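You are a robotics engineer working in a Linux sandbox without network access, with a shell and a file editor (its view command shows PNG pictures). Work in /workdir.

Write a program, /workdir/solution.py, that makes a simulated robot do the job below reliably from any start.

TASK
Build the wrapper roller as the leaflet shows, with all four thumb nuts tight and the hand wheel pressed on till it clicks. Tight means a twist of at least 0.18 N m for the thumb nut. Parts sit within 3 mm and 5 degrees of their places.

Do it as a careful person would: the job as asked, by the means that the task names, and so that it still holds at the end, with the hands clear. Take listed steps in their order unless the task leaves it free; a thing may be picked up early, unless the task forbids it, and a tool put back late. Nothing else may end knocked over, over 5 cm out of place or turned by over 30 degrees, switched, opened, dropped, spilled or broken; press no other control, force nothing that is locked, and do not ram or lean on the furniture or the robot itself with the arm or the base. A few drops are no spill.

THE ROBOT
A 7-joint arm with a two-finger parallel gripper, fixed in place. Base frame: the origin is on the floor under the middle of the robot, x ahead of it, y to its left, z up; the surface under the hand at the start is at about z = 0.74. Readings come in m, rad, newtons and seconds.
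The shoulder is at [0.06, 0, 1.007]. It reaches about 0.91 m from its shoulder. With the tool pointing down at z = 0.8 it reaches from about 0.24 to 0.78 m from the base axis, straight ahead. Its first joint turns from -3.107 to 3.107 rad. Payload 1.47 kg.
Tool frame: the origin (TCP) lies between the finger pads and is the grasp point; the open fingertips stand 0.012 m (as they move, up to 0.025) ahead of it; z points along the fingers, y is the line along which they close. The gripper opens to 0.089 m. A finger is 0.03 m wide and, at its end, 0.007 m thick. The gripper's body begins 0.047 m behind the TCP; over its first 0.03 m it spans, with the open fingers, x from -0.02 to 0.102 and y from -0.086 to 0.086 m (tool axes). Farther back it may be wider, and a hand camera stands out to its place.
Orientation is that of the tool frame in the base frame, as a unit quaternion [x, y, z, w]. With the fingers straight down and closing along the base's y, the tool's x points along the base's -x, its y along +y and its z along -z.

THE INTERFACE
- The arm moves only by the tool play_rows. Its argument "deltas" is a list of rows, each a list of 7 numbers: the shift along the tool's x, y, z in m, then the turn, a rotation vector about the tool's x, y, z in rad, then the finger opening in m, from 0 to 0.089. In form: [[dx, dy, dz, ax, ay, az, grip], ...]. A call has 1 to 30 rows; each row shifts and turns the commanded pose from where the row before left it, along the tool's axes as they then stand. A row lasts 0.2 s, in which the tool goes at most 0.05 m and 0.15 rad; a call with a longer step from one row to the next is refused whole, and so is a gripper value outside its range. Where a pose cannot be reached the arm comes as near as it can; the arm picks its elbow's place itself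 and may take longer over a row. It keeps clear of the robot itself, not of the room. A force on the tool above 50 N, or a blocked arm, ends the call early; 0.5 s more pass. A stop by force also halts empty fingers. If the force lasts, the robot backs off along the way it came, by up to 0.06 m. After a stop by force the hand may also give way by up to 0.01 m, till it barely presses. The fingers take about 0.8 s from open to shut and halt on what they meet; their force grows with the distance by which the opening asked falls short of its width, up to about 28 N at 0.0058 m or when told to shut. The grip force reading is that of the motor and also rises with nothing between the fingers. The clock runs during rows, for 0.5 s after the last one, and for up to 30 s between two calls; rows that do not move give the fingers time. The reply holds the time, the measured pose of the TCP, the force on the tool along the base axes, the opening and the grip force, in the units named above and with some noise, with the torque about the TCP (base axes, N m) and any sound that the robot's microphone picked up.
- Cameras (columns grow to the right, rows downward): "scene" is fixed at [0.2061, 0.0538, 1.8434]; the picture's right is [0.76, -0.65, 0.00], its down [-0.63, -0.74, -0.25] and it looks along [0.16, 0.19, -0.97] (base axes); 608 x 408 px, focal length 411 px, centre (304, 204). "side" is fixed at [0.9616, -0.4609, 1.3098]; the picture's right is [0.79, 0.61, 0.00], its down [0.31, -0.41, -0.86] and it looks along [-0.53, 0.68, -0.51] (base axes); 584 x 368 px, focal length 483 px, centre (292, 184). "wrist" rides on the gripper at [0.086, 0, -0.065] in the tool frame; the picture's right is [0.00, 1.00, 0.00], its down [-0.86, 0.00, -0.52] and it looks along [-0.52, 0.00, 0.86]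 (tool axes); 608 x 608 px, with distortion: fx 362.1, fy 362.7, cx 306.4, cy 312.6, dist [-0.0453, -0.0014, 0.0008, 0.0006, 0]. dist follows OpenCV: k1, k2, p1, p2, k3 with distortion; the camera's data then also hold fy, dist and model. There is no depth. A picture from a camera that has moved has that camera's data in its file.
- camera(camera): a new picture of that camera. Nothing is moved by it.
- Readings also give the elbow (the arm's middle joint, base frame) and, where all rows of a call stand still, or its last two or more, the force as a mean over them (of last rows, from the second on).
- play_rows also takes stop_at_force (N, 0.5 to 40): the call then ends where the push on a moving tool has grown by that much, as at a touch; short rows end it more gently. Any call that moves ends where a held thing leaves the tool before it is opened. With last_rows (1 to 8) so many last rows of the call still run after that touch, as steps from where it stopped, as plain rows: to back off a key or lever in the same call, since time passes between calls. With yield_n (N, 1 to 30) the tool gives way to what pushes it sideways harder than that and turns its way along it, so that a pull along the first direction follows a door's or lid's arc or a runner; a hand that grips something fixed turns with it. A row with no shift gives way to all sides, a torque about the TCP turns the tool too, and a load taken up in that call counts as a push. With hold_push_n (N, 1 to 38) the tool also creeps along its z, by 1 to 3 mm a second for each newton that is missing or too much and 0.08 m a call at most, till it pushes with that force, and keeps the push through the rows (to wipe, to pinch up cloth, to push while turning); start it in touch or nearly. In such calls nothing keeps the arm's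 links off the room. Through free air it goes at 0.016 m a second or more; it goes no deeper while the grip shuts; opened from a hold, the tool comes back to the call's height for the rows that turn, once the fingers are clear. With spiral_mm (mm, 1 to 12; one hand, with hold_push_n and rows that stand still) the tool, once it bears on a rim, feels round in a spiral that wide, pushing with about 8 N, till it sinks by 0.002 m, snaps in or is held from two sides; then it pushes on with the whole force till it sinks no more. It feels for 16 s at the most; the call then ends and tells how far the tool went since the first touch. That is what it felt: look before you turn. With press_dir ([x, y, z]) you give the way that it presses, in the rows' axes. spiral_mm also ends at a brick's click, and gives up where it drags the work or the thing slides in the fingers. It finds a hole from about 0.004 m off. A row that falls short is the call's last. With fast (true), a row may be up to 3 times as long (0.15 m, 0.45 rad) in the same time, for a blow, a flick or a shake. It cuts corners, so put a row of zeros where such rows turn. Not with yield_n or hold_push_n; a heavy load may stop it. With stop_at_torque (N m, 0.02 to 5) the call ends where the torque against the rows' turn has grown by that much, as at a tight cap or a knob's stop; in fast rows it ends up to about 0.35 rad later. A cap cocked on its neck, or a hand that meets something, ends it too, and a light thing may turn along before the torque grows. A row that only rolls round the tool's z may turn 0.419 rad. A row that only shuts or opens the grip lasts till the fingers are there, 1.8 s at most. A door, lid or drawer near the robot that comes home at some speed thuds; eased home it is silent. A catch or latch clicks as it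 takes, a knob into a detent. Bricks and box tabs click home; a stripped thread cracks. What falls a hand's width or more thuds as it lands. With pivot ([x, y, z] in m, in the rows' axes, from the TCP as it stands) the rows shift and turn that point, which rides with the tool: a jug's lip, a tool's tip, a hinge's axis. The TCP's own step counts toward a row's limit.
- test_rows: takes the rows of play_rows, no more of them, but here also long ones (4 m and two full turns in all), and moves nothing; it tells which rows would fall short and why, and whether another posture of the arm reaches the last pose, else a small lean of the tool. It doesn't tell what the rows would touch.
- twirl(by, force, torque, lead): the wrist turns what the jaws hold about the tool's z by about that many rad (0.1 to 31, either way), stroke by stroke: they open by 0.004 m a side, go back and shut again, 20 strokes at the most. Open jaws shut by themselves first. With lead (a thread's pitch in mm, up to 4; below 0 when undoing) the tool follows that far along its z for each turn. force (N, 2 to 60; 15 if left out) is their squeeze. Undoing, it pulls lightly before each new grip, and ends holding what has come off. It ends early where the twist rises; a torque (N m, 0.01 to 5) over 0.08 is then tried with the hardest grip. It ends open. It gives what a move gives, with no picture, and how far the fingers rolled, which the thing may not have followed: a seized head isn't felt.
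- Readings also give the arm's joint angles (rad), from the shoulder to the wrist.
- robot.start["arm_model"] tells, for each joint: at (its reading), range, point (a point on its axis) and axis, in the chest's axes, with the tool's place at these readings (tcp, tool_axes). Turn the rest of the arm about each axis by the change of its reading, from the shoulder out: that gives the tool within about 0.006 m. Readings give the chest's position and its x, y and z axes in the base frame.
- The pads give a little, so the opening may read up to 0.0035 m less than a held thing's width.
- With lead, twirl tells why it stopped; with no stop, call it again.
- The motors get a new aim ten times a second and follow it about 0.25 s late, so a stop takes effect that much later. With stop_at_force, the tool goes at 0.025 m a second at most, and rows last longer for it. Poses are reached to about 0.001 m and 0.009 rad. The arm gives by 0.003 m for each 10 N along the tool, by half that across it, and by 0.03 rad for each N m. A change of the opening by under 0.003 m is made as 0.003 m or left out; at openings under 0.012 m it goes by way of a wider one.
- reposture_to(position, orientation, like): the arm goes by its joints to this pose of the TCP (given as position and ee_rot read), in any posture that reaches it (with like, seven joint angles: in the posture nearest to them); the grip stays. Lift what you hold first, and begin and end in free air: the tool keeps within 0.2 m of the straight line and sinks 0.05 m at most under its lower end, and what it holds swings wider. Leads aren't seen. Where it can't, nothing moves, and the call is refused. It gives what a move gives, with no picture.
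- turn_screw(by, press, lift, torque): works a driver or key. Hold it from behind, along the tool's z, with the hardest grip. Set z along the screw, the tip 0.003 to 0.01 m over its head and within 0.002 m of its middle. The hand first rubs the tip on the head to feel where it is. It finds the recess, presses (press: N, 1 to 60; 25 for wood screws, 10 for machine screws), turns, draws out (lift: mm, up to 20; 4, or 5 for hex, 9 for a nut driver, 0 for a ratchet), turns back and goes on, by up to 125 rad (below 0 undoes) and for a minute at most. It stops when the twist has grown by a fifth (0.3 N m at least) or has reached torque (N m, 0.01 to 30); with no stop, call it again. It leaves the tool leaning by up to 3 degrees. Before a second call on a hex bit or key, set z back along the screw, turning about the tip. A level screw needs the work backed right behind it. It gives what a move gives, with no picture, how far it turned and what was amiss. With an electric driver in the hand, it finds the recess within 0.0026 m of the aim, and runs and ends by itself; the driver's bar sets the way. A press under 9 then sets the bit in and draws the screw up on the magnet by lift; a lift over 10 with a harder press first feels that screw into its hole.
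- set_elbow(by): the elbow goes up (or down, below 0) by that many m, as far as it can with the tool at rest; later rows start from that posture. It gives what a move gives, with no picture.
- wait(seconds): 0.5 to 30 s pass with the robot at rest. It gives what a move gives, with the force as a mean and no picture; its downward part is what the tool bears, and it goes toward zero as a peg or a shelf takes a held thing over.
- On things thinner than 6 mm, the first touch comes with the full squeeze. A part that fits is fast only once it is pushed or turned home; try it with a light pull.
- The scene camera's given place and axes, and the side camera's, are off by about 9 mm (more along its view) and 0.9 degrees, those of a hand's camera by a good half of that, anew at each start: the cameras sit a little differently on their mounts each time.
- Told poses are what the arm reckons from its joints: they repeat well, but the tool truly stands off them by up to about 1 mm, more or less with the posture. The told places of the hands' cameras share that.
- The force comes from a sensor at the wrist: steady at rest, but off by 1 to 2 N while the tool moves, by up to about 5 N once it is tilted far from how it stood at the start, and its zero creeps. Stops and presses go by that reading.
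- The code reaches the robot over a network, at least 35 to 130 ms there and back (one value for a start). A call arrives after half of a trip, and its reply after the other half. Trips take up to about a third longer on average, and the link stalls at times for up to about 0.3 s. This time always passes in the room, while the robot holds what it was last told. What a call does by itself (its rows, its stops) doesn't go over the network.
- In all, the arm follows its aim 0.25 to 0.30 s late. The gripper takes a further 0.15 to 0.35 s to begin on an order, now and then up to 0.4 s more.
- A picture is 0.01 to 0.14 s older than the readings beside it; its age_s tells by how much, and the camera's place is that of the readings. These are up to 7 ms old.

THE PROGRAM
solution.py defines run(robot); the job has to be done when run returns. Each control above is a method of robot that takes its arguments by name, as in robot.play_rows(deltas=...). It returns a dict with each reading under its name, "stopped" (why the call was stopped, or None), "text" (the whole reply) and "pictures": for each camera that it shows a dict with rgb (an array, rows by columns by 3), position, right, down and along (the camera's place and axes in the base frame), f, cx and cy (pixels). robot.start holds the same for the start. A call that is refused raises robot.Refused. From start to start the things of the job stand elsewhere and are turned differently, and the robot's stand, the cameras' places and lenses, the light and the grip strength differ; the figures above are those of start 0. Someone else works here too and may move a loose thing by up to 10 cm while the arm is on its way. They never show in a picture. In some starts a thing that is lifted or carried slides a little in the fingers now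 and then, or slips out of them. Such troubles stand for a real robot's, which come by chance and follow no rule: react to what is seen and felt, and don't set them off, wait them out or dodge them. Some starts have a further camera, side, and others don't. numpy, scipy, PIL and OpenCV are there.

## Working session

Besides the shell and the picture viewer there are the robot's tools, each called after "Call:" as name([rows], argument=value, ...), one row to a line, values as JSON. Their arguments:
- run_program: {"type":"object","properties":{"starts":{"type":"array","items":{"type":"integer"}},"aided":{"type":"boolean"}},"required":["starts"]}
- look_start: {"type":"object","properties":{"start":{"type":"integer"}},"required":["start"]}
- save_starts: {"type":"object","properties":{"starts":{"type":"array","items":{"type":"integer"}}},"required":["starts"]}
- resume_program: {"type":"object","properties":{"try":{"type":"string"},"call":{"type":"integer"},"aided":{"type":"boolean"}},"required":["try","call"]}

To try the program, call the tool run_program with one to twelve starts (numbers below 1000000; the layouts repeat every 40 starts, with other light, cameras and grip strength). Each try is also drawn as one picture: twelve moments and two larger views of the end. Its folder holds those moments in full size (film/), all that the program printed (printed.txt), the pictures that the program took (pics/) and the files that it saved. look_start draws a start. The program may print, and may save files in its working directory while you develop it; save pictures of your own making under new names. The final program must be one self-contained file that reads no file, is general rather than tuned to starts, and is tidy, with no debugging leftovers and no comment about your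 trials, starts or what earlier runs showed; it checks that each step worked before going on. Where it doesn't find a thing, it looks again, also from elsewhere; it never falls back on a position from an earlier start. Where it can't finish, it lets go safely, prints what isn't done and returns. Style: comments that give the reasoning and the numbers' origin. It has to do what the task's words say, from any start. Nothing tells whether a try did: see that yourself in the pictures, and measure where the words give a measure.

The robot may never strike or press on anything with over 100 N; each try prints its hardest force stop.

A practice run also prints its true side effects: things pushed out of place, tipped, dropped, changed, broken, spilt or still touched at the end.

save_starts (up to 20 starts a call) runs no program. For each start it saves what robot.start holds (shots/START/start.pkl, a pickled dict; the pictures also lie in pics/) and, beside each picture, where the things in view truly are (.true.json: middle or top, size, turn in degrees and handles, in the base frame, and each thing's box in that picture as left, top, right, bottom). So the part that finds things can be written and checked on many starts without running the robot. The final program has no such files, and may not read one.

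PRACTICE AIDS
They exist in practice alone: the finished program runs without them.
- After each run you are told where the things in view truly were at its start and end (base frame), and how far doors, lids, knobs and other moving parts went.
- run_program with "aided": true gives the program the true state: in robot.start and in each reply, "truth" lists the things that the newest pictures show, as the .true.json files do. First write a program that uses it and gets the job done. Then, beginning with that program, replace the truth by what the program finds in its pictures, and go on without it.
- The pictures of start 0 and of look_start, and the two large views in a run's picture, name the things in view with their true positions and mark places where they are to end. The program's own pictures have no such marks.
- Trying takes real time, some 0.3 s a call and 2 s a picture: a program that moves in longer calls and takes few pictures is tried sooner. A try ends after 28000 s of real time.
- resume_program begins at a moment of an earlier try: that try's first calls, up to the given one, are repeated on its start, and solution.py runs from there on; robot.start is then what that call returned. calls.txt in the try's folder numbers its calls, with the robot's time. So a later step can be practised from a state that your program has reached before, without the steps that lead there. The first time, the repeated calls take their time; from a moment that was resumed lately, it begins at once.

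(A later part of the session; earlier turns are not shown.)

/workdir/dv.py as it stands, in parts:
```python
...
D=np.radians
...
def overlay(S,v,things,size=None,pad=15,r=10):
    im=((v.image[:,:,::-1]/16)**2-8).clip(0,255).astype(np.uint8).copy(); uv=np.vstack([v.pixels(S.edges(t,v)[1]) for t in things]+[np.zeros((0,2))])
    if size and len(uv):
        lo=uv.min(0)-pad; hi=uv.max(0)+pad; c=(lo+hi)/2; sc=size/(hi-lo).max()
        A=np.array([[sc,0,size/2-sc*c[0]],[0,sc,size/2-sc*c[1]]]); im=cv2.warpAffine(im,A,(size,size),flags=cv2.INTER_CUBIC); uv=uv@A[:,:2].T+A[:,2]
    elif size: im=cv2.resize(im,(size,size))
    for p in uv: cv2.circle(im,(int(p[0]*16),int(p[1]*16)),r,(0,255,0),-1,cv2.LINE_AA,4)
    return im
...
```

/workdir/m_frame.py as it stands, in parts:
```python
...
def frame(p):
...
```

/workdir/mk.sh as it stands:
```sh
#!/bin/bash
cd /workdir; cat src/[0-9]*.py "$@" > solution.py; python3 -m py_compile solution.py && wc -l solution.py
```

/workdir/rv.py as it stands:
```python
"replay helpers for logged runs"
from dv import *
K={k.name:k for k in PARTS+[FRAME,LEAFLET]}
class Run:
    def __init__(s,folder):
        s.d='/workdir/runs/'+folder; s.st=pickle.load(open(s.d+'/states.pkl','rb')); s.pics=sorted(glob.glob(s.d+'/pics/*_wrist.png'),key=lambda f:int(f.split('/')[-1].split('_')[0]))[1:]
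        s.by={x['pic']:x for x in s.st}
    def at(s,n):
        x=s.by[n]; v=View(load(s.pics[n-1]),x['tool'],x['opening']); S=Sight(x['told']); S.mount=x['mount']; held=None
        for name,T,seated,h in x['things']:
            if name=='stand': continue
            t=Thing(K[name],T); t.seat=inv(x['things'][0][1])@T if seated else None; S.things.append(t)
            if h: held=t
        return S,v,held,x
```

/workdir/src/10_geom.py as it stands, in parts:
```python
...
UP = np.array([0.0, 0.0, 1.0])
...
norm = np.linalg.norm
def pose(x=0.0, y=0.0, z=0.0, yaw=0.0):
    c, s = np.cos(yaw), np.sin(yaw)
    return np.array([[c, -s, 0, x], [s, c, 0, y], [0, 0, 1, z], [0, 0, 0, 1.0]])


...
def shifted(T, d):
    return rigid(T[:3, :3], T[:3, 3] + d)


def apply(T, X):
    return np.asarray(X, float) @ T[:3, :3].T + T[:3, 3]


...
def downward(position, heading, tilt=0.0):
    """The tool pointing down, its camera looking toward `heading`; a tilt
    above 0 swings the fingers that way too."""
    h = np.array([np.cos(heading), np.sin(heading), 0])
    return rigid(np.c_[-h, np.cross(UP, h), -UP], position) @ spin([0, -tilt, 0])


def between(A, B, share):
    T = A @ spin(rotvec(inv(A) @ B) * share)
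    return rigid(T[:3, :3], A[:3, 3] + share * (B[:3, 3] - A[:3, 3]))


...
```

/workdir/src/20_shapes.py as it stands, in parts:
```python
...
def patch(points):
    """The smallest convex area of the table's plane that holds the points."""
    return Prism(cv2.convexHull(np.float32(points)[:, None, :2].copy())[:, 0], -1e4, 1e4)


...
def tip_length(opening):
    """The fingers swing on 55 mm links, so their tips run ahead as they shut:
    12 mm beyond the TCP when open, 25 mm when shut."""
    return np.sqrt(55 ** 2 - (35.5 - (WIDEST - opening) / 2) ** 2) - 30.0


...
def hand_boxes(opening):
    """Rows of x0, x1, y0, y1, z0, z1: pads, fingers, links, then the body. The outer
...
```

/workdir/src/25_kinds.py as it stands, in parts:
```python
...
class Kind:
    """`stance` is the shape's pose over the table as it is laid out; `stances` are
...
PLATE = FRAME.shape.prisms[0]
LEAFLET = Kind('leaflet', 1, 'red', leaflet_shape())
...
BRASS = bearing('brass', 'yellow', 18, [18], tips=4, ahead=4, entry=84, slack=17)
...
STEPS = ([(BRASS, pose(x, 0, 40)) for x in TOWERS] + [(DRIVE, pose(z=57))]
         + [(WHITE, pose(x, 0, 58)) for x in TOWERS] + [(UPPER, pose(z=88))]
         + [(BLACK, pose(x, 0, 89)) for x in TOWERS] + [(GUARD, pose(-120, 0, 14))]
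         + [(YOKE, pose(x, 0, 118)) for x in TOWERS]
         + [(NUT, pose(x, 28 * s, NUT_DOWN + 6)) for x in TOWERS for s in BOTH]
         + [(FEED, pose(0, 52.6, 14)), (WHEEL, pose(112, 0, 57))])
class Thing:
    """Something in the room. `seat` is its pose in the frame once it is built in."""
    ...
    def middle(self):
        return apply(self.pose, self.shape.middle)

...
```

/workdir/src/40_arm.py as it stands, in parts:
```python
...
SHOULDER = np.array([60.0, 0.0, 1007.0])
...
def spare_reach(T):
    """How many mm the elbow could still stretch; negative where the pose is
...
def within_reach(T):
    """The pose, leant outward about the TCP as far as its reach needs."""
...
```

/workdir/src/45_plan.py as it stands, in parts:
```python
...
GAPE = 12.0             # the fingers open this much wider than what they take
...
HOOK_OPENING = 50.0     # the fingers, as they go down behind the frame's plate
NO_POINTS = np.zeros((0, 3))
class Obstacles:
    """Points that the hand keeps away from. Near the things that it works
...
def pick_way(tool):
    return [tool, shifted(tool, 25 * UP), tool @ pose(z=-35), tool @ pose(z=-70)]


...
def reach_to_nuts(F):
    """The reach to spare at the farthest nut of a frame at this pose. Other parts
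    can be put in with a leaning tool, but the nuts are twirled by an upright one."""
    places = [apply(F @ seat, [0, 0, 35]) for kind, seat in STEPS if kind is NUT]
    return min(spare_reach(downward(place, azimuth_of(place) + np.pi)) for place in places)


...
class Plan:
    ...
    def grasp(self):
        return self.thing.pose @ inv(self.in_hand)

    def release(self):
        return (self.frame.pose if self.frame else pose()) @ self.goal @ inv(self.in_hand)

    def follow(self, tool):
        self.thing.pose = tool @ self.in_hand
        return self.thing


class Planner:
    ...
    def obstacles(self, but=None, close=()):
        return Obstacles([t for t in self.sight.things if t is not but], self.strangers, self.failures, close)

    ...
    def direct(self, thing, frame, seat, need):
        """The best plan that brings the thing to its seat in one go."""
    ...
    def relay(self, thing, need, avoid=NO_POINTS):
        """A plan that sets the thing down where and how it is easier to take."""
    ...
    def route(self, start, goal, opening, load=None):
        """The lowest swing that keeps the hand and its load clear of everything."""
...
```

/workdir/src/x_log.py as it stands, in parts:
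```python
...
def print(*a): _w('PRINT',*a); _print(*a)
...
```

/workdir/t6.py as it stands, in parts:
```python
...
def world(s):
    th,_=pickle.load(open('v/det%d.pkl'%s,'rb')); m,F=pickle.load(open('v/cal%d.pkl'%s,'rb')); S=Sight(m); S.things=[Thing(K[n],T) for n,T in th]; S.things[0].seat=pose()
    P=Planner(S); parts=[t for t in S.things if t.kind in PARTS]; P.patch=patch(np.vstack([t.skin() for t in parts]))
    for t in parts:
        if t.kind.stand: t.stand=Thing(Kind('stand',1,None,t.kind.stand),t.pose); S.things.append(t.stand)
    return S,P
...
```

```bash
cd /workdir && export OMP_NUM_THREADS=1 OPENBLAS_NUM_THREADS=1 && cat > t21.py <<'E'
"carry routes offline"
from t6 import *
for s in map(int,sys.argv[2:]):
    S,P=world(s); f=S.things[0]; out=[]; worst=99; tt=0
    for k,seat in STEPS:
        t=[t for t in S.things if t.kind is k and t.seat is None][0]
        p=P.direct(t,f,seat,5) or P.relay(t,5) or P.direct(t,f,seat,1.5)
        if p:
            a=shifted(p.grasp(),25*UP); b=within_reach(shifted(p.release(),f.pose[:3,:3]@k.entry+25*UP if p.frame else 30*UP))
            t0=time.time(); way=P.route(a,b,p.hold.width,p.follow(a)); tt+=time.time()-t0
            c=apply(p.in_hand,t.shape.corners); boxes=np.vstack([hand_boxes(round(p.hold.width)),np.c_[c.min(0),c.max(0)].ravel()]); o=P.obstacles(t)
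            room=min(o.room(between(A,B,x),boxes) for A,B in zip(way,way[1:]) for x in (0,.25,.5,.75)); worst=min(worst,room)
            if sys.argv[1]=='v': print(k.name[:6],'room %.0f reach %.0f'%(room,min(map(spare_reach,way))),[int(apply(T,c)[:,2].min()-740) for T in way])
        t.seat=seat; t.pose=f.pose@seat
    print(s,'worst room %.0f'%worst,'%.1fs'%tt,flush=True)
E
python3 t21.py v 15 & (python3 t21.py q 0 1 2 3 4 5 > v/o1.txt); wait; cat v/o1.txt
```

```text
brass  room 23 reach 124 [48, 48, 48, 58, 58, 58, 68, 78, 93, 108, 138, 168, 168, 168]
brass  room 24 reach 78 [48, 48, 48, 48, 68, 88, 88, 115, 141, 168, 168, 168, 168, 168, 168, 168]
drive  room 18 reach 106 [56, 56, 89, 123, 156, 156, 156, 156, 156, 156, 156, 156]
white  room 24 reach 119 [77, 77, 77, 107, 137, 167, 167, 167, 167]
white  room 24 reach 73 [57, 57, 57, 57, 57, 87, 117, 147, 167, 167, 167, 167, 167, 167, 167, 167]
upper  room 18 reach 59 [46, 51, 56, 89, 123, 156, 156, 156, 156, 156, 156, 156, 156]
black  room 25 reach 119 [48, 48, 48, 48, 48, 73, 98, 108, 118, 143, 168, 168, 168]
black  room 25 reach 74 [48, 48, 48, 48, 48, 48, 78, 113, 148, 168, 168, 168, 168, 168]
gear g room 20 reach 25 [49, 49, 59, 69, 69, 69, 59, 59, 59, 59, 49, 49, 49, 49]
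yoke room 25 reach 29 [89, 88, 118, 148, 168, 168, 168, 168, 168, 168, 168, 168, 168]
yoke room 25 reach 75 [49, 74, 99, 114, 129, 149, 169, 169, 169, 169, 169, 169, 168]
thumb  room 25 reach 145 [89, 109, 129, 149, 169, 169, 169]
thumb  room 19 reach 93 [98, 123, 148, 158, 168, 168, 168, 168, 168, 168]
thumb  room 25 reach 98 [49, 49, 69, 89, 109, 134, 159, 169, 169, 169]
0 worst room 18 13.3s
1 worst room 18 12.2s
2 worst room 19 16.8s
3 worst room 18 14.2s
4 worst room 18 15.1sTraceback (most recent call last):
  File "/workdir/t21.py", line 6, in <module>
    t=[t for t in S.things if t.kind is k and t.seat is None][0]
      ~~~~~~~~~~~~~~~~~~~~~~~~~~~~~~~~~~~~~~~~~~~~~~~~~~~~~~~^^^
IndexError: list index out of range
Traceback (most recent call last):
  File "/workdir/t21.py", line 6, in <module>
    t=[t for t in S.things if t.kind is k and t.seat is None][0]
      ~~~~~~~~~~~~~~~~~~~~~~~~~~~~~~~~~~~~~~~~~~~~~~~~~~~~~~~^^^
IndexError: list index out of range
```

```bash
cd /workdir && ./mk.sh src/x_log.py; rm -rf runs/031_start{57,86,91,92,93,94,95,96,97,99}
```

```text
1977 solution.py
```

Call:
run_program(starts=[90,91,94,95,97,99,86,120])

```text
start 90: the program ran to its end; ended at 2702 s after 1286 calls; force stops 0; side effects: none; picture: runs/033_start90/film.png
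truly, at the start (base frame, m): red roller frame middle [0.62, 0.294, 0.809], turned 134.0 degrees; brass bearing middle [0.183, 0.488, 0.749], turned -120.0 degrees; brass bearing middle [0.264, 0.483, 0.749], turned -82.0 degrees; white bearing middle [0.39, 0.325, 0.755], turned -119.0 degrees; white bearing middle [0.519, 0.417, 0.755], turned -68.0 degrees; black bearing middle [0.472, 0.135, 0.754], turned -90.0 degrees; black bearing middle [0.329, 0.444, 0.754], turned -20.0 degrees; drive roller middle [0.385, 0.494, 0.761], turned -43.0 degrees; upper roller middle [0.417, 0.546, 0.761], turned -43.0 degrees; steel yoke middle [0.575, 0.141, 0.75], turned -37.0 degrees; steel yoke middle [0.348, 0.364, 0.75], turned -40.0 degrees; feed table middle [0.849, 0.098, 0.777], turned -167.0 degrees; teal gear guard middle [0.648, 0.073, 0.79], turned -157.0 degrees; thumb nut middle [0.776, 0.167, 0.749], turned -10.0 degrees; thumb nut middle [0.679, 0.122, 0.749], turned 107.0 degrees; thumb nut middle [0.564, 0.025, 0.749], turned 177.0 degrees
truly, at the end (base frame, m): red roller frame middle [0.618, 0.294, 0.809], turned 135.0 degrees; brass bearing middle [0.677, 0.247, 0.789], turned -45.0 degrees; brass bearing middle [0.557, 0.367, 0.789], turned -45.0 degrees; white bearing middle [0.677, 0.247, 0.813], turned -45.0 degrees; white bearing middle [0.557, 0.367, 0.813], turned -45.0 degrees; black bearing middle [0.677, 0.247, 0.843], turned -45.0 degrees; black bearing middle [0.557, 0.367, 0.843], turned -45.0 degrees; drive roller middle [0.613, 0.312, 0.797], turned 43.0 degrees; upper roller middle [0.621, 0.304, 0.828], turned -135.0 degrees; steel yoke middle [0.676, 0.248, 0.868], turned 135.0 degrees; steel yoke middle [0.556, 0.368, 0.868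], turned -45.0 degrees; feed table middle [0.58, 0.27, 0.791], turned 135.0 degrees; teal gear guard middle [0.697, 0.227, 0.804], turned 135.0 degrees; thumb nut middle [0.577, 0.387, 0.875], turned 34.0 degrees; thumb nut middle [0.537, 0.347, 0.875], turned 98.0 degrees; thumb nut middle [0.657, 0.227, 0.875], turned -177.0 degrees
Setback: the fingers missed the yoke
Setback: the arm falls short of a pose
The wrapper roller is built.

start 91: the program ran to its end; ended at 2282 s after 1107 calls; force stops 0; side effects: none; picture: runs/033_start91/film.png
truly, at the start (base frame, m): red roller frame middle [0.508, 0.367, 0.809], turned -45.0 degrees; brass bearing middle [0.294, 0.396, 0.749], turned 172.0 degrees; brass bearing middle [0.254, 0.326, 0.749], turned 150.0 degrees; white bearing middle [0.203, 0.367, 0.755], turned -165.0 degrees; white bearing middle [0.362, 0.352, 0.755], turned -73.0 degrees; black bearing middle [0.537, 0.135, 0.754], turned -70.0 degrees; black bearing middle [0.102, 0.47, 0.754], turned -79.0 degrees; drive roller middle [0.319, 0.582, 0.761], turned -41.0 degrees; upper roller middle [0.35, 0.635, 0.761], turned -41.0 degrees; steel yoke middle [0.203, 0.528, 0.75], turned 108.0 degrees; steel yoke middle [0.309, 0.213, 0.75], turned 30.0 degrees; feed table middle [0.777, 0.158, 0.777], turned -139.0 degrees; teal gear guard middle [0.492, 0.207, 0.79], turned 135.0 degrees; thumb nut middle [0.431, 0.18, 0.749], turned 60.0 degrees; thumb nut middle [0.617, 0.244, 0.749], turned 175.0 degrees; thumb nut middle [0.419, 0.288, 0.749], turned 2.0 degrees
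truly, at the end (base frame, m): red roller frame middle [0.508, 0.366, 0.809], turned -45.0 degrees; brass bearing middle [0.448, 0.414, 0.789], turned 135.0 degrees; brass bearing middle [0.568, 0.293, 0.789], turned 135.0 degrees; white bearing middle [0.568, 0.293, 0.813], turned 135.0 degrees; white bearing middle [0.448, 0.414, 0.813], turned 135.0 degrees; black bearing middle [0.449, 0.414, 0.843], turned -45.0 degrees; black bearing middle [0.568, 0.293, 0.843], turned -45.0 degrees; drive roller middle [0.513, 0.349, 0.797], turned -142.0 degrees; upper roller middle [0.506, 0.355, 0.828], turned 11.0 degrees; steel yoke middle [0.449, 0.413, 0.868], turned 135.0 degrees; steel yoke middle [0.569, 0.292, 0.868], turned -45.0 degrees; feed table middle [0.545, 0.39, 0.791], turned 135.0 degrees; teal gear guard middle [0.429, 0.434, 0.804], turned -45.0 degrees; thumb nut middle [0.549, 0.273, 0.875], turned 42.0 degrees; thumb nut middle [0.469, 0.433, 0.875], turned -123.0 degrees; thumb nut middle [0.429, 0.394, 0.875], turned 35.0 degrees
Setback: the arm falls short of a pose
The wrapper roller is built.

start 94: the program ran to its end; ended at 2654 s after 1215 calls; force stops 0; side effects: none; picture: runs/033_start94/film.png
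truly, at the start (base frame, m): red roller frame middle [0.552, 0.316, 0.809], turned -45.0 degrees; brass bearing middle [0.24, 0.331, 0.749], turned -132.0 degrees; brass bearing middle [0.065, 0.504, 0.749], turned -64.0 degrees; white bearing middle [0.104, 0.444, 0.755], turned -119.0 degrees; white bearing middle [0.108, 0.372, 0.755], turned 116.0 degrees; black bearing middle [0.217, 0.284, 0.754], turned -64.0 degrees; black bearing middle [0.17, 0.393, 0.754], turned -49.0 degrees; drive roller middle [0.301, 0.517, 0.761], turned -45.0 degrees; upper roller middle [0.336, 0.567, 0.761], turned -45.0 degrees; steel yoke middle [0.352, 0.264, 0.75], turned -120.0 degrees; steel yoke middle [0.584, 0.12, 0.75], turned 2.0 degrees; feed table middle [0.769, 0.137, 0.777], turned 167.0 degrees; teal gear guard middle [0.446, 0.094, 0.79], turned -51.0 degrees; thumb nut middle [0.491, 0.232, 0.749], turned 107.0 degrees; thumb nut middle [0.433, 0.277, 0.749], turned -46.0 degrees; thumb nut middle [0.364, 0.355, 0.749], turned 135.0 degrees
truly, at the end (base frame, m): red roller frame middle [0.552, 0.316, 0.809], turned -45.0 degrees; brass bearing middle [0.612, 0.242, 0.789], turned 134.0 degrees; brass bearing middle [0.493, 0.363, 0.789], turned 134.0 degrees; white bearing middle [0.612, 0.242, 0.813], turned -45.0 degrees; white bearing middle [0.493, 0.363, 0.813], turned 135.0 degrees; black bearing middle [0.612, 0.242, 0.843], turned -45.0 degrees; black bearing middle [0.493, 0.363, 0.843], turned -45.0 degrees; drive roller middle [0.557, 0.298, 0.797], turned 55.0 degrees; upper roller middle [0.55, 0.305, 0.828], turned -135.0 degrees; steel yoke middle [0.613, 0.241, 0.868], turned -45.0 degrees; steel yoke middle [0.493, 0.362, 0.868],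 turned 135.0 degrees; feed table middle [0.59, 0.339, 0.791], turned 135.0 degrees; teal gear guard middle [0.473, 0.384, 0.804], turned -46.0 degrees; thumb nut middle [0.593, 0.222, 0.875], turned -113.0 degrees; thumb nut middle [0.513, 0.383, 0.875], turned 87.0 degrees; thumb nut middle [0.473, 0.343, 0.875], turned 92.0 degrees
Setback: the fingers missed the brass bearing
Setback: a part slipped out of the fingers
The wrapper roller is built.

start 95: the program ran to its end; ended at 2663 s after 1237 calls; force stops 0; side effects: none; picture: runs/033_start95/film.png
truly, at the start (base frame, m): red roller frame middle [0.579, 0.296, 0.809], turned -45.0 degrees; brass bearing middle [0.272, 0.28, 0.749], turned -47.0 degrees; brass bearing middle [0.213, 0.449, 0.749], turned -174.0 degrees; white bearing middle [0.461, 0.19, 0.755], turned -7.0 degrees; white bearing middle [0.272, 0.354, 0.755], turned 89.0 degrees; black bearing middle [0.233, 0.317, 0.754], turned 1.0 degrees; black bearing middle [0.449, 0.088, 0.754], turned 50.0 degrees; drive roller middle [0.359, 0.492, 0.761], turned -46.0 degrees; upper roller middle [0.394, 0.542, 0.761], turned -46.0 degrees; steel yoke middle [0.583, 0.446, 0.75], turned 32.0 degrees; steel yoke middle [0.352, 0.304, 0.75], turned 18.0 degrees; feed table middle [0.765, 0.169, 0.777], turned -7.0 degrees; teal gear guard middle [0.833, 0.06, 0.79], turned -80.0 degrees; thumb nut middle [0.379, 0.381, 0.749], turned 164.0 degrees; thumb nut middle [0.597, 0.027, 0.749], turned 106.0 degrees; thumb nut middle [0.666, 0.356, 0.749], turned 54.0 degrees
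truly, at the end (base frame, m): red roller frame middle [0.592, 0.304, 0.809], turned -37.0 degrees; brass bearing middle [0.663, 0.241, 0.789], turned -37.0 degrees; brass bearing middle [0.527, 0.343, 0.789], turned 143.0 degrees; white bearing middle [0.663, 0.24, 0.813], turned -37.0 degrees; white bearing middle [0.526, 0.342, 0.813], turned 143.0 degrees; black bearing middle [0.663, 0.241, 0.843], turned -37.0 degrees; black bearing middle [0.527, 0.343, 0.843], turned 143.0 degrees; drive roller middle [0.6, 0.288, 0.797], turned 53.0 degrees; upper roller middle [0.591, 0.294, 0.828], turned -127.0 degrees; steel yoke middle [0.528, 0.342, 0.868], turned -37.0 degrees; steel yoke middle [0.664, 0.24, 0.868], turned -37.0 degrees; feed table middle [0.626, 0.333, 0.791], turned -37.0 degrees; teal gear guard middle [0.505, 0.359, 0.804], turned -36.0 degrees; thumb nut middle [0.646, 0.218, 0.875], turned 138.0 degrees; thumb nut middle [0.544, 0.365, 0.875], turned 125.0 degrees; thumb nut middle [0.68, 0.263, 0.875], turned -1.0 degrees
Setback: the fingers missed the white bearing
Setback: the arm falls short of a pose
Setback: the frame was not at its place
The wrapper roller is built.

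start 97: the program ran to its end; ended at 875 s after 458 calls; force stops 0; side effects: none; picture: runs/033_start97/film.png
truly, at the start (base frame, m): red roller frame middle [0.662, 0.334, 0.809], turned -43.0 degrees; brass bearing middle [0.241, 0.51, 0.749], turned -18.0 degrees; brass bearing middle [0.225, 0.439, 0.749], turned -158.0 degrees; white bearing middle [0.364, 0.439, 0.755], turned -43.0 degrees; white bearing middle [0.427, 0.392, 0.755], turned -134.0 degrees; black bearing middle [0.325, 0.339, 0.754], turned -158.0 degrees; black bearing middle [0.489, 0.316, 0.754], turned 46.0 degrees; drive roller middle [0.427, 0.554, 0.761], turned -52.0 degrees; upper roller middle [0.468, 0.599, 0.761], turned -52.0 degrees; steel yoke middle [0.273, 0.391, 0.75], turned -26.0 degrees; steel yoke middle [0.617, 0.028, 0.75], turned -109.0 degrees; feed table middle [0.87, 0.121, 0.777], turned -119.0 degrees; teal gear guard middle [0.585, 0.197, 0.79], turned -95.0 degrees; thumb nut middle [0.752, 0.153, 0.749], turned 65.0 degrees; thumb nut middle [0.521, 0.12, 0.749], turned -11.0 degrees; thumb nut middle [0.476, 0.241, 0.749], turned -167.0 degrees
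truly, at the end (base frame, m): red roller frame middle [0.662, 0.334, 0.809], turned -43.0 degrees; brass bearing middle [0.602, 0.379, 0.789], turned -43.0 degrees; brass bearing middle [0.264, 0.507, 0.749], turned 155.0 degrees; white bearing middle [0.364, 0.439, 0.755], turned -43.0 degrees; white bearing middle [0.427, 0.392, 0.755], turned -134.0 degrees; black bearing middle [0.325, 0.339, 0.754], turned -158.0 degrees; black bearing middle [0.489, 0.316, 0.754], turned 46.0 degrees; drive roller middle [0.427, 0.554, 0.761], turned -52.0 degrees; upper roller middle [0.468, 0.599, 0.761], turned -52.0 degrees; steel yoke middle [0.273, 0.391, 0.75], turned -26.0 degrees; steel yoke middle [0.617, 0.028, 0.75], turned -109.0 degrees; feed table middle [0.87, 0.121, 0.777], turned -119.0 degrees; teal gear guard middle [0.585, 0.197, 0.79], turned -95.0 degrees; thumb nut middle [0.752, 0.153, 0.749], turned 65.0 degrees; thumb nut middle [0.521, 0.12, 0.749], turned -11.0 degrees; thumb nut middle [0.476, 0.241, 0.749], turned -167.0 degrees
Stopped: no brass bearing can be taken. Not done: brass bearing, drive roller, white bearing, white bearing, upper roller, black bearing, black bearing, gear guard, yoke, yoke, thumb nut, thumb nut, thumb nut, thumb nut, feed table, hand wheel.

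start 99: the program ran to its end; ended at 2264 s after 1062 calls; force stops 0; side effects: none; picture: runs/033_start99/film.png
truly, at the start (base frame, m): red roller frame middle [0.465, 0.317, 0.809], turned -55.0 degrees; brass bearing middle [0.231, 0.347, 0.749], turned 80.0 degrees; brass bearing middle [0.04, 0.615, 0.749], turned -68.0 degrees; white bearing middle [0.08, 0.491, 0.755], turned 65.0 degrees; white bearing middle [0.147, 0.415, 0.755], turned -138.0 degrees; black bearing middle [0.327, 0.292, 0.754], turned -148.0 degrees; black bearing middle [0.346, 0.669, 0.754], turned 95.0 degrees; drive roller middle [0.264, 0.496, 0.761], turned -49.0 degrees; upper roller middle [0.302, 0.543, 0.761], turned -49.0 degrees; steel yoke middle [0.433, 0.115, 0.75], turned -46.0 degrees; steel yoke middle [0.291, 0.189, 0.75], turned 5.0 degrees; feed table middle [0.77, 0.25, 0.777], turned -153.0 degrees; teal gear guard middle [0.589, 0.17, 0.79], turned 25.0 degrees; thumb nut middle [0.518, 0.439, 0.749], turned 60.0 degrees; thumb nut middle [0.35, 0.224, 0.749], turned -16.0 degrees; thumb nut middle [0.553, 0.004, 0.749], turned 114.0 degrees
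truly, at the end (base frame, m): red roller frame middle [0.465, 0.317, 0.809], turned -55.0 degrees; brass bearing middle [0.511, 0.234, 0.789], turned 125.0 degrees; brass bearing middle [0.414, 0.374, 0.789], turned -55.0 degrees; white bearing middle [0.511, 0.234, 0.813], turned 125.0 degrees; white bearing middle [0.414, 0.374, 0.813], turned 125.0 degrees; black bearing middle [0.511, 0.234, 0.843], turned 125.0 degrees; black bearing middle [0.414, 0.374, 0.843], turned -55.0 degrees; drive roller middle [0.466, 0.299, 0.797], turned -157.0 degrees; upper roller middle [0.46, 0.307, 0.828], turned 14.0 degrees; steel yoke middle [0.414, 0.374, 0.868], turned 125.0 degrees; steel yoke middle [0.511, 0.234, 0.868], turned -55.0 degrees; feed table middle [0.506, 0.334, 0.791], turned -55.0 degrees; teal gear guard middle [0.398, 0.397, 0.804], turned -55.0 degrees; thumb nut middle [0.489, 0.218, 0.875], turned 164.0 degrees; thumb nut middle [0.438, 0.39, 0.875], turned -55.0 degrees; thumb nut middle [0.392, 0.358, 0.875], turned 105.0 degrees
The wrapper roller is built.

start 86: the program ran to its end; ended at 349 s after 185 calls; force stops 0; side effects: none; picture: runs/033_start86/film.png
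truly, at the start (base frame, m): red roller frame middle [0.434, 0.349, 0.809], turned -20.0 degrees; brass bearing middle [0.265, 0.283, 0.749], turned 87.0 degrees; brass bearing middle [0.314, 0.663, 0.749], turned 46.0 degrees; white bearing middle [0.013, 0.46, 0.755], turned 175.0 degrees; white bearing middle [0.102, 0.623, 0.755], turned -19.0 degrees; black bearing middle [0.032, 0.526, 0.754], turned 141.0 degrees; black bearing middle [0.177, 0.453, 0.754], turned -24.0 degrees; drive roller middle [0.229, 0.576, 0.761], turned -43.0 degrees; upper roller middle [0.262, 0.628, 0.761], turned -43.0 degrees; steel yoke middle [0.206, 0.339, 0.75], turned -178.0 degrees; steel yoke middle [0.302, 0.247, 0.75], turned -50.0 degrees; feed table middle [0.643, 0.237, 0.777], turned -137.0 degrees; teal gear guard middle [0.399, 0.11, 0.79], turned 40.0 degrees; thumb nut middle [0.16, 0.389, 0.749], turned 21.0 degrees; thumb nut middle [0.545, -0.02, 0.749], turned -74.0 degrees; thumb nut middle [0.612, 0.128, 0.749], turned 63.0 degrees
truly, at the end (base frame, m): red roller frame middle [0.434, 0.349, 0.809], turned -20.0 degrees; brass bearing middle [0.361, 0.366, 0.789], turned 159.0 degrees; brass bearing middle [0.406, 0.667, 0.749], turned 50.0 degrees; white bearing middle [0.013, 0.46, 0.755], turned 175.0 degrees; white bearing middle [0.102, 0.623, 0.755], turned -19.0 degrees; black bearing middle [0.032, 0.526, 0.754], turned 141.0 degrees; black bearing middle [0.177, 0.453, 0.754], turned -24.0 degrees; drive roller middle [0.229, 0.576, 0.761], turned -43.0 degrees; upper roller middle [0.262, 0.628, 0.761], turned -43.0 degrees; steel yoke middle [0.206, 0.339, 0.75], turned -178.0 degrees; steel yoke middle [0.355, 0.209, 0.75], turned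 -60.0 degrees; feed table middle [0.643, 0.237, 0.777], turned -137.0 degrees; teal gear guard middle [0.399, 0.11, 0.79], turned 40.0 degrees; thumb nut middle [0.16, 0.389, 0.749], turned 21.0 degrees; thumb nut middle [0.545, -0.02, 0.749], turned -74.0 degrees; thumb nut middle [0.612, 0.128, 0.749], turned 63.0 degrees
Setback: the fingers missed the brass bearing
Stopped: no brass bearing can be taken. Not done: brass bearing, drive roller, white bearing, white bearing, upper roller, black bearing, black bearing, gear guard, yoke, yoke, thumb nut, thumb nut, thumb nut, thumb nut, feed table, hand wheel.

start 120: the program ran to its end; ended at 2918 s after 1422 calls; force stops 0; side effects: none; picture: runs/033_start120/film.png
truly, at the start (base frame, m): red roller frame middle [0.515, 0.214, 0.809], turned -45.0 degrees; brass bearing middle [0.09, 0.395, 0.749], turned 128.0 degrees; brass bearing middle [0.333, 0.293, 0.749], turned -104.0 degrees; white bearing middle [0.393, 0.192, 0.755], turned -147.0 degrees; white bearing middle [0.153, 0.535, 0.755], turned 20.0 degrees; black bearing middle [0.267, 0.259, 0.754], turned -114.0 degrees; black bearing middle [0.33, 0.209, 0.754], turned -1.0 degrees; drive roller middle [0.349, 0.414, 0.761], turned -59.0 degrees; upper roller middle [0.394, 0.454, 0.761], turned -59.0 degrees; steel yoke middle [0.201, 0.438, 0.75], turned -113.0 degrees; steel yoke middle [0.482, 0.104, 0.75], turned 50.0 degrees; feed table middle [0.761, 0.016, 0.777], turned -168.0 degrees; teal gear guard middle [0.409, 0.072, 0.79], turned -151.0 degrees; thumb nut middle [0.586, 0.034, 0.749], turned 35.0 degrees; thumb nut middle [0.374, 0.139, 0.749], turned -157.0 degrees; thumb nut middle [0.7, 0.169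, 0.749], turned 179.0 degrees
truly, at the end (base frame, m): red roller frame middle [0.515, 0.213, 0.809], turned -46.0 degrees; brass bearing middle [0.576, 0.14, 0.789], turned 134.0 degrees; brass bearing middle [0.457, 0.261, 0.789], turned 134.0 degrees; white bearing middle [0.576, 0.139, 0.813], turned -46.0 degrees; white bearing middle [0.456, 0.261, 0.813], turned -46.0 degrees; black bearing middle [0.576, 0.139, 0.843], turned -46.0 degrees; black bearing middle [0.456, 0.261, 0.843], turned -46.0 degrees; drive roller middle [0.52, 0.196, 0.797], turned 46.0 degrees; upper roller middle [0.512, 0.204, 0.828], turned -111.0 degrees; steel yoke middle [0.457, 0.26, 0.868], turned 134.0 degrees; steel yoke middle [0.577, 0.139, 0.868], turned 134.0 degrees; feed table middle [0.553, 0.237, 0.791], turned 134.0 degrees; teal gear guard middle [0.437, 0.28, 0.804], turned -46.0 degrees; thumb nut middle [0.556, 0.12, 0.875], turned -16.0 degrees; thumb nut middle [0.596, 0.159, 0.875], turned -177.0 degrees; thumb nut middle [0.477, 0.28, 0.875], turned 172.0 degrees
Setback: a part slipped out of the fingers
Setback: a part slipped out of the fingers
Setback: the yoke was not at its place
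The wrapper roller is built.
```

```bash
cd /workdir; for s in 90 91 95; do echo == $s; grep -B5 -A7 'falls short' runs/033_start$s/log.txt | cut -c1-170; done; for s in 97 86; do echo == $s; grep 'TAKE\|EXAM\|PRINT\|STOCK\|survey' runs/033_start$s/log.txt | cut -c1-170 | head -12; done; grep -B4 'frame was not' runs/033_start95/log.txt | cut -c1-170
```

```text
== 90
t2079 c992     short 0.7
t2091 c1000     frame p97 [-1.7 0.2 0.2 | -0.0 -0.0 -0.0] 0.78
t2104 c1007     frame p98 [1.9 0.3 -0.4 | -0.0 0.0 0.1] 0.80
t2104 c1007 INSPECT p98 thumb n2 off 0.5 0.72 0.72 
t2116 c1014     stop [85.2, 28.8, 164.6] F[0.4, -0.6, 0.5] T[0.08, 0.06, -0.02] o39.6 q7 3.0 fingers rolled: 12.566 | strokes: 7
t2182 c1023 PRINT Setback: the arm falls short of a pose
t2199 c1032     frame p99 [0.0 0.9 0.3 | 0.0 -0.0 0.6] 0.77
t2212 c1039     frame p100 [2.0 0.3 -0.3 | 0.0 0.0 0.1] 0.79
t2212 c1039 INSPECT p100 thumb n2 off 1.8 0.70 0.18 
t2229 c1052     stop [85.3, 28.7, 164.5] F[0.2, -0.6, 0.5] T[0.09, 0.04, -0.02] o39.2 q7 3.0 fingers rolled: 12.566 | strokes: 5
t2286 c1062     stop [85.5, 28.7, 164.6] F[0.2, -0.4, 0.5] T[0.04, 0.03, -0.02] o39.2 q7 0.1 fingers rolled: 12.566 | strokes: 6
t2346 c1072     stop [85.2, 28.6, 164.5] F[0.1, -0.6, 0.3] T[0.06, 0.01, -0.01] o39.2 q7 0.0 fingers rolled: 0.698 | strokes: 2 | stopped: the twist at the wrist rose to 
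t2372 c1084     shut [85.4, 28.1, 159.1] F[2.4, 1.0, 1.1] T[0.06, 0.04, 0.05] o26.8 q7 -0.3 
== 91
t1503 c781     stop [85.3, -29.1, 163.2] F[0.6, 0.1, -0.5] T[-0.02, 0.01, -0.01] o26.7 q7 -0.3 stopped in row 3: TOUCH
t1505 c781     short -1.3
t1515 c788     frame p74 [-0.1 -0.3 -0.2 | -0.0 0.0 -0.0] 0.71
t1515 c788 INSPECT p74 thumb n1 off 0.1 0.75 0.75 
t1526 c796     stop [85.6, -26.8, 163.1] F[-0.4, -0.4, -1.2] T[0.06, -0.04, 0.02] o39.2 q7 3.0 fingers rolled: 12.566 | strokes: 5
t1580 c805 PRINT Setback: the arm falls short of a pose
t1597 c815     frame p75 [-0.4 -0.1 0.2 | 0.0 -0.0 0.2] 0.78
t1597 c815 INSPECT p75 thumb n1 off 1.5 0.75 0.74 
t1610 c828     stop [85.7, -27.4, 163.9] F[-0.2, -0.1, -1.1] T[0.04, -0.04, 0.01] o39.2 q7 0.1 fingers rolled: 12.566 | strokes: 6
t1670 c838     stop [85.9, -27.0, 163.7] F[-0.3, 0.3, -1.0] T[-0.02, -0.04, 0.02] o40.5 q7 0.1 fingers rolled: 12.566 | strokes: 6
t1729 c847     stop [85.6, -27.4, 164.8] F[-0.1, 0.4, -1.4] T[-0.05, -0.02, 0.02] o39.2 q7 0.4 fingers rolled: 0.175 | strokes: 2 | stopped: the twist at the wrist rose t
t1748 c852     shut [86.0, -28.3, 158.4] F[2.4, 1.1, -0.8] T[0.06, -0.01, 0.02] o26.7 q7 -0.4 
t1769 c874     torque [0.01, 0.14, 0.18, 0.13, 0.06, 0.17, 0.1, 0.07, 0.1, 0.04, 0.12] False
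== 95
t1862 c910     short 0.2
t1874 c917     frame p91 [0.5 -0.1 -0.3 | -0.0 0.0 0.1] 0.82
t1874 c917 INSPECT p91 thumb n1 off 0.3 0.77 0.72 
t1893 c932     stop [84.8, -27.8, 163.8] F[0.4, -1.1, -1.1] T[0.18, 0.05, -0.01] o40.6 q7 3.0 fingers rolled: 12.566 | strokes: 5
t1950 c942     stop [84.1, -28.2, 163.6] F[0.4, -0.9, -0.8] T[0.14, 0.07, 0.0] o40.6 q7 3.0 fingers rolled: 12.566 | strokes: 5
t2004 c951 PRINT Setback: the arm falls short of a pose
t2047 c976 PRINT Setback: the frame was not at its place
t2066 c982     frame p96 [0.6 -0.1 0.1 | -0.0 0.0 0.1] 0.80
t2078 c988     frame p97 [-0.0 -0.0 -0.2 | -0.0 -0.0 -0.0] 0.80
t2087 c993     frame p98 [-0.4 0.2 -0.2 | 0.0 0.0 0.0] 0.80
t2087 c993 INSPECT p98 thumb n3 off 3.6 0.77 0.24 
t2101 c1005     stop [84.2, -28.3, 163.9] F[0.1, -0.9, -0.5] T[0.16, 0.02, -0.0] o39.0 q7 1.2 fingers rolled: 11.502 | strokes: 6 | stopped: the twist at the wrist rose t
t2165 c1016     shut [84.2, -28.1, 158.3] F[-2.2, -2.1, 0.2] T[0.13, 0.08, -0.04] o26.2 q7 -0.7 
== 97
t 105 c 74 survey: frame [664.6 320.1 740.0 | -0.0 0.0 -43.3] mount [-3.0 -0.9 -0.1 | -0.9 0.4 -0.2] strangers 1728 lacking [] leaflet True
t 105 c 74 TAKE brass(241 509 749 up 0.00 0.00 1.00) final hold w21 c0.0 lean 0
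t 186 c105 TAKE brass(225 439 749 up -0.00 0.00 1.00) RELAY hold w21 c0.0 lean 0
t 257 c155 EXAMINE p27 brass(266 508 749 up -0.00 0.00 1.00) 0.65 
t 257 c155 TAKE brass(266 508 749 up -0.00 0.00 1.00) RELAY hold w21 c0.0 lean 0
t 353 c203 EXAMINE p34 brass(266 508 749 up -0.00 0.00 1.00) 0.63 
t 353 c203 TAKE brass(266 508 749 up -0.00 0.00 1.00) RELAY hold w21 c0.0 lean 0
t 454 c255 EXAMINE p41 brass(265 507 749 up 0.00 0.00 1.00) 0.64 
t 454 c255 TAKE brass(265 507 749 up 0.00 0.00 1.00) RELAY hold w21 c0.0 lean 0
t 553 c306 EXAMINE p48 brass(266 508 749 up 0.00 0.00 1.00) 0.64 
t 553 c306 TAKE brass(266 508 749 up 0.00 0.00 1.00) RELAY hold w21 c0.0 lean 0
t 646 c354 EXAMINE p55 brass(266 506 749 up 0.00 0.00 1.00) 0.64 
== 86
t 115 c 76 survey: frame [440.6 336.2 740.0 | -0.0 0.0 -20.4] mount [2.5 3.7 5.3 | 0.4 0.5 0.4] strangers 3322 lacking [] leaflet True
t 115 c 76 TAKE brass(313 663 749 up 0.00 0.00 1.00) final hold w21 c0.0 lean 0
t 169 c 89 PRINT Setback: the fingers missed the brass bearing
t 185 c101 STOCK p19 gone [] unsure ['brass(406 667 749 up -0.00 0.00 1.00)']
t 228 c119 EXAMINE p22 brass(406 667 749 up -0.00 -0.00 1.00) 0.69 
t 228 c119 TAKE brass(265 282 749 up -0.00 -0.00 1.00) final hold w21 c0.0 lean 0
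t 306 c160 TAKE yoke(301 246 750 up 0.00 0.00 1.00) RELAY hold w14 c0.0 lean 0
t 346 c184 PRINT Stopped: no brass bearing can be taken. Not done: brass bearing, drive roller, white bearing, white bearing, upper roller, black bearing, black bearing, 
t1874 c917 INSPECT p91 thumb n1 off 0.3 0.77 0.72 
t1893 c932     stop [84.8, -27.8, 163.8] F[0.4, -1.1, -1.1] T[0.18, 0.05, -0.01] o40.6 q7 3.0 fingers rolled: 12.566 | strokes: 5
t1950 c942     stop [84.1, -28.2, 163.6] F[0.4, -0.9, -0.8] T[0.14, 0.07, 0.0] o40.6 q7 3.0 fingers rolled: 12.566 | strokes: 5
t2004 c951 PRINT Setback: the arm falls short of a pose
t2047 c976 PRINT Setback: the frame was not at its place
```

```bash
cd /workdir && export OMP_NUM_THREADS=1 OPENBLAS_NUM_THREADS=1 && cat >> rv.py <<'E'
def world_at(run,n):
    r=Run(run); S,v,h,x=r.at(n); P=Planner(S); P.strangers=[y['strangers'] for y in r.st if y['strangers'] is not None][-1]
    first=next(y for y in r.st if len(y['things'])>10)
    for t in list(S.things):
        if t.kind.stand:
            T=next(T for name,T,_,_ in first['things'] if name==t.kind.name); st=Thing(Kind('stand',1,None,t.kind.stand),T); S.things.append(st)
            t.stand=st if norm(t.pose-T)<5 else None
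    P.patch=patch(np.vstack([apply(T,K[name].shape.skin) for name,T,_,_ in first['things'] if name not in('stand','leaflet')]))
    return r,S,P,v
def blame(P,tool,boxes):
    o=[(round(float(Obstacles([t],NO_POINTS,[],[]).room(tool,boxes))),t.kind.name[:7]) for t in P.sight.things]
    return sorted(o+[(round(float(Obstacles([],P.strangers,[],[]).room(tool,boxes))),'strang')])[:2]
E
cat > t16.py <<'E'
from rv import *
r,S,P,v=world_at('033_start97',18); frame=S.things[0]
print(reach_to_nuts(frame.pose))
side = np.sign((frame.pose[:3, 3] - SHOULDER) @ frame.pose[:3, 1]); inward=-side * frame.pose[:3, 1]
behind = apply(frame.pose, [-5, side * ((side * PLATE.corners[:, 1]).max() + 13), 2.5])
for lean in (10,15,20,25,30,35,40):
    tool = downward(behind, np.arctan2(inward[1], inward[0]), -D(lean)) @ pose(15, 0, -tip_length(HOOK_OPENING))
    print(lean,'%.0f %.0f'%(spare_reach(tool),spare_reach(shifted(tool,25*UP))),blame(P,tool,hand_boxes(HOOK_OPENING)),blame(P,shifted(tool,25*UP),hand_boxes(HOOK_OPENING)))
r,S,P,v=world_at('033_start86',26); t=next(t for t in S.things if t.kind is BRASS and t.middle()[1]>600); print(t.middle())
for h in BRASS.holds:
    for turn in BRASS.alike:
        tool=t.pose@turn@h.tool; sr=min(map(spare_reach,pick_way(tool)))
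        if sr>-15: print(h.width,'%.1f'%h.cost,'reach %.0f'%sr,blame(P,tool,hand_boxes(h.width+GAPE)))
cv2.imwrite('v/a.png',overlay(S,r.at(19)[1],[x for x in S.things if x.kind in(BRASS,LEAFLET)]))
E
python3 t16.py
```

```text
-32.55142122102143
10 -9 -9 [(-2, 'leaflet'), (7, 'black b')] [(4, 'leaflet'), (15, 'frame')]
15 12 12 [(5, 'leaflet'), (7, 'black b')] [(13, 'leaflet'), (15, 'frame')]
20 32 32 [(-2, 'frame'), (7, 'black b')] [(7, 'frame'), (14, 'brass b')]
25 50 51 [(-2, 'frame'), (7, 'black b')] [(-2, 'frame'), (6, 'brass b')]
30 66 68 [(-2, 'frame'), (7, 'black b')] [(-2, 'frame'), (7, 'brass b')]
35 80 83 [(-2, 'frame'), (7, 'black b')] [(-2, 'frame'), (6, 'brass b')]
40 -1000 -1000 [(-2, 'frame'), (7, 'black b')] [(-2, 'frame'), (4, 'brass b')]
[405.93630619 666.72173639 749.00616255]
20.8 2.4 reach -10 [(-24, 'leaflet'), (-5, 'black b')]
20.8 2.4 reach -11 [(-24, 'leaflet'), (3, 'black b')]
20.8 3.4 reach -8 [(-28, 'leaflet'), (-11, 'black b')]
20.8 3.4 reach -8 [(-26, 'leaflet'), (0, 'black b')]
20.8 4.3 reach -8 [(-30, 'leaflet'), (-16, 'black b')]
20.8 4.3 reach -8 [(-27, 'leaflet'), (-2, 'black b')]
20.8 5.4 reach -10 [(-37, 'leaflet'), (-21, 'black b')]
20.8 5.4 reach -9 [(-31, 'black b'), (-31, 'black b')]
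20.8 6.4 reach -11 [(-23, 'leaflet'), (6, 'brass b')]
20.8 6.4 reach -12 [(-23, 'leaflet'), (6, 'brass b')]
31.6 6.7 reach -0 [(-11, 'leaflet'), (6, 'brass b')]
20.8 7.4 reach -8 [(-25, 'leaflet'), (1, 'black b')]
20.8 7.4 reach -8 [(-24, 'leaflet'), (6, 'brass b')]
31.6 7.4 reach 25 [(-9, 'leaflet'), (6, 'brass b')]
20.8 8.3 reach -7 [(-29, 'leaflet'), (-4, 'black b')]
20.8 8.3 reach -7 [(-25, 'leaflet'), (6, 'brass b')]
31.6 8.4 reach 57 [(-8, 'leaflet'), (6, 'brass b')]
31.6 9.4 reach 83 [(-8, 'leaflet'), (6, 'brass b')]
20.8 9.4 reach -9 [(-36, 'leaflet'), (-9, 'black b')]
20.8 9.4 reach -9 [(-29, 'leaflet'), (-19, 'black b')]
```

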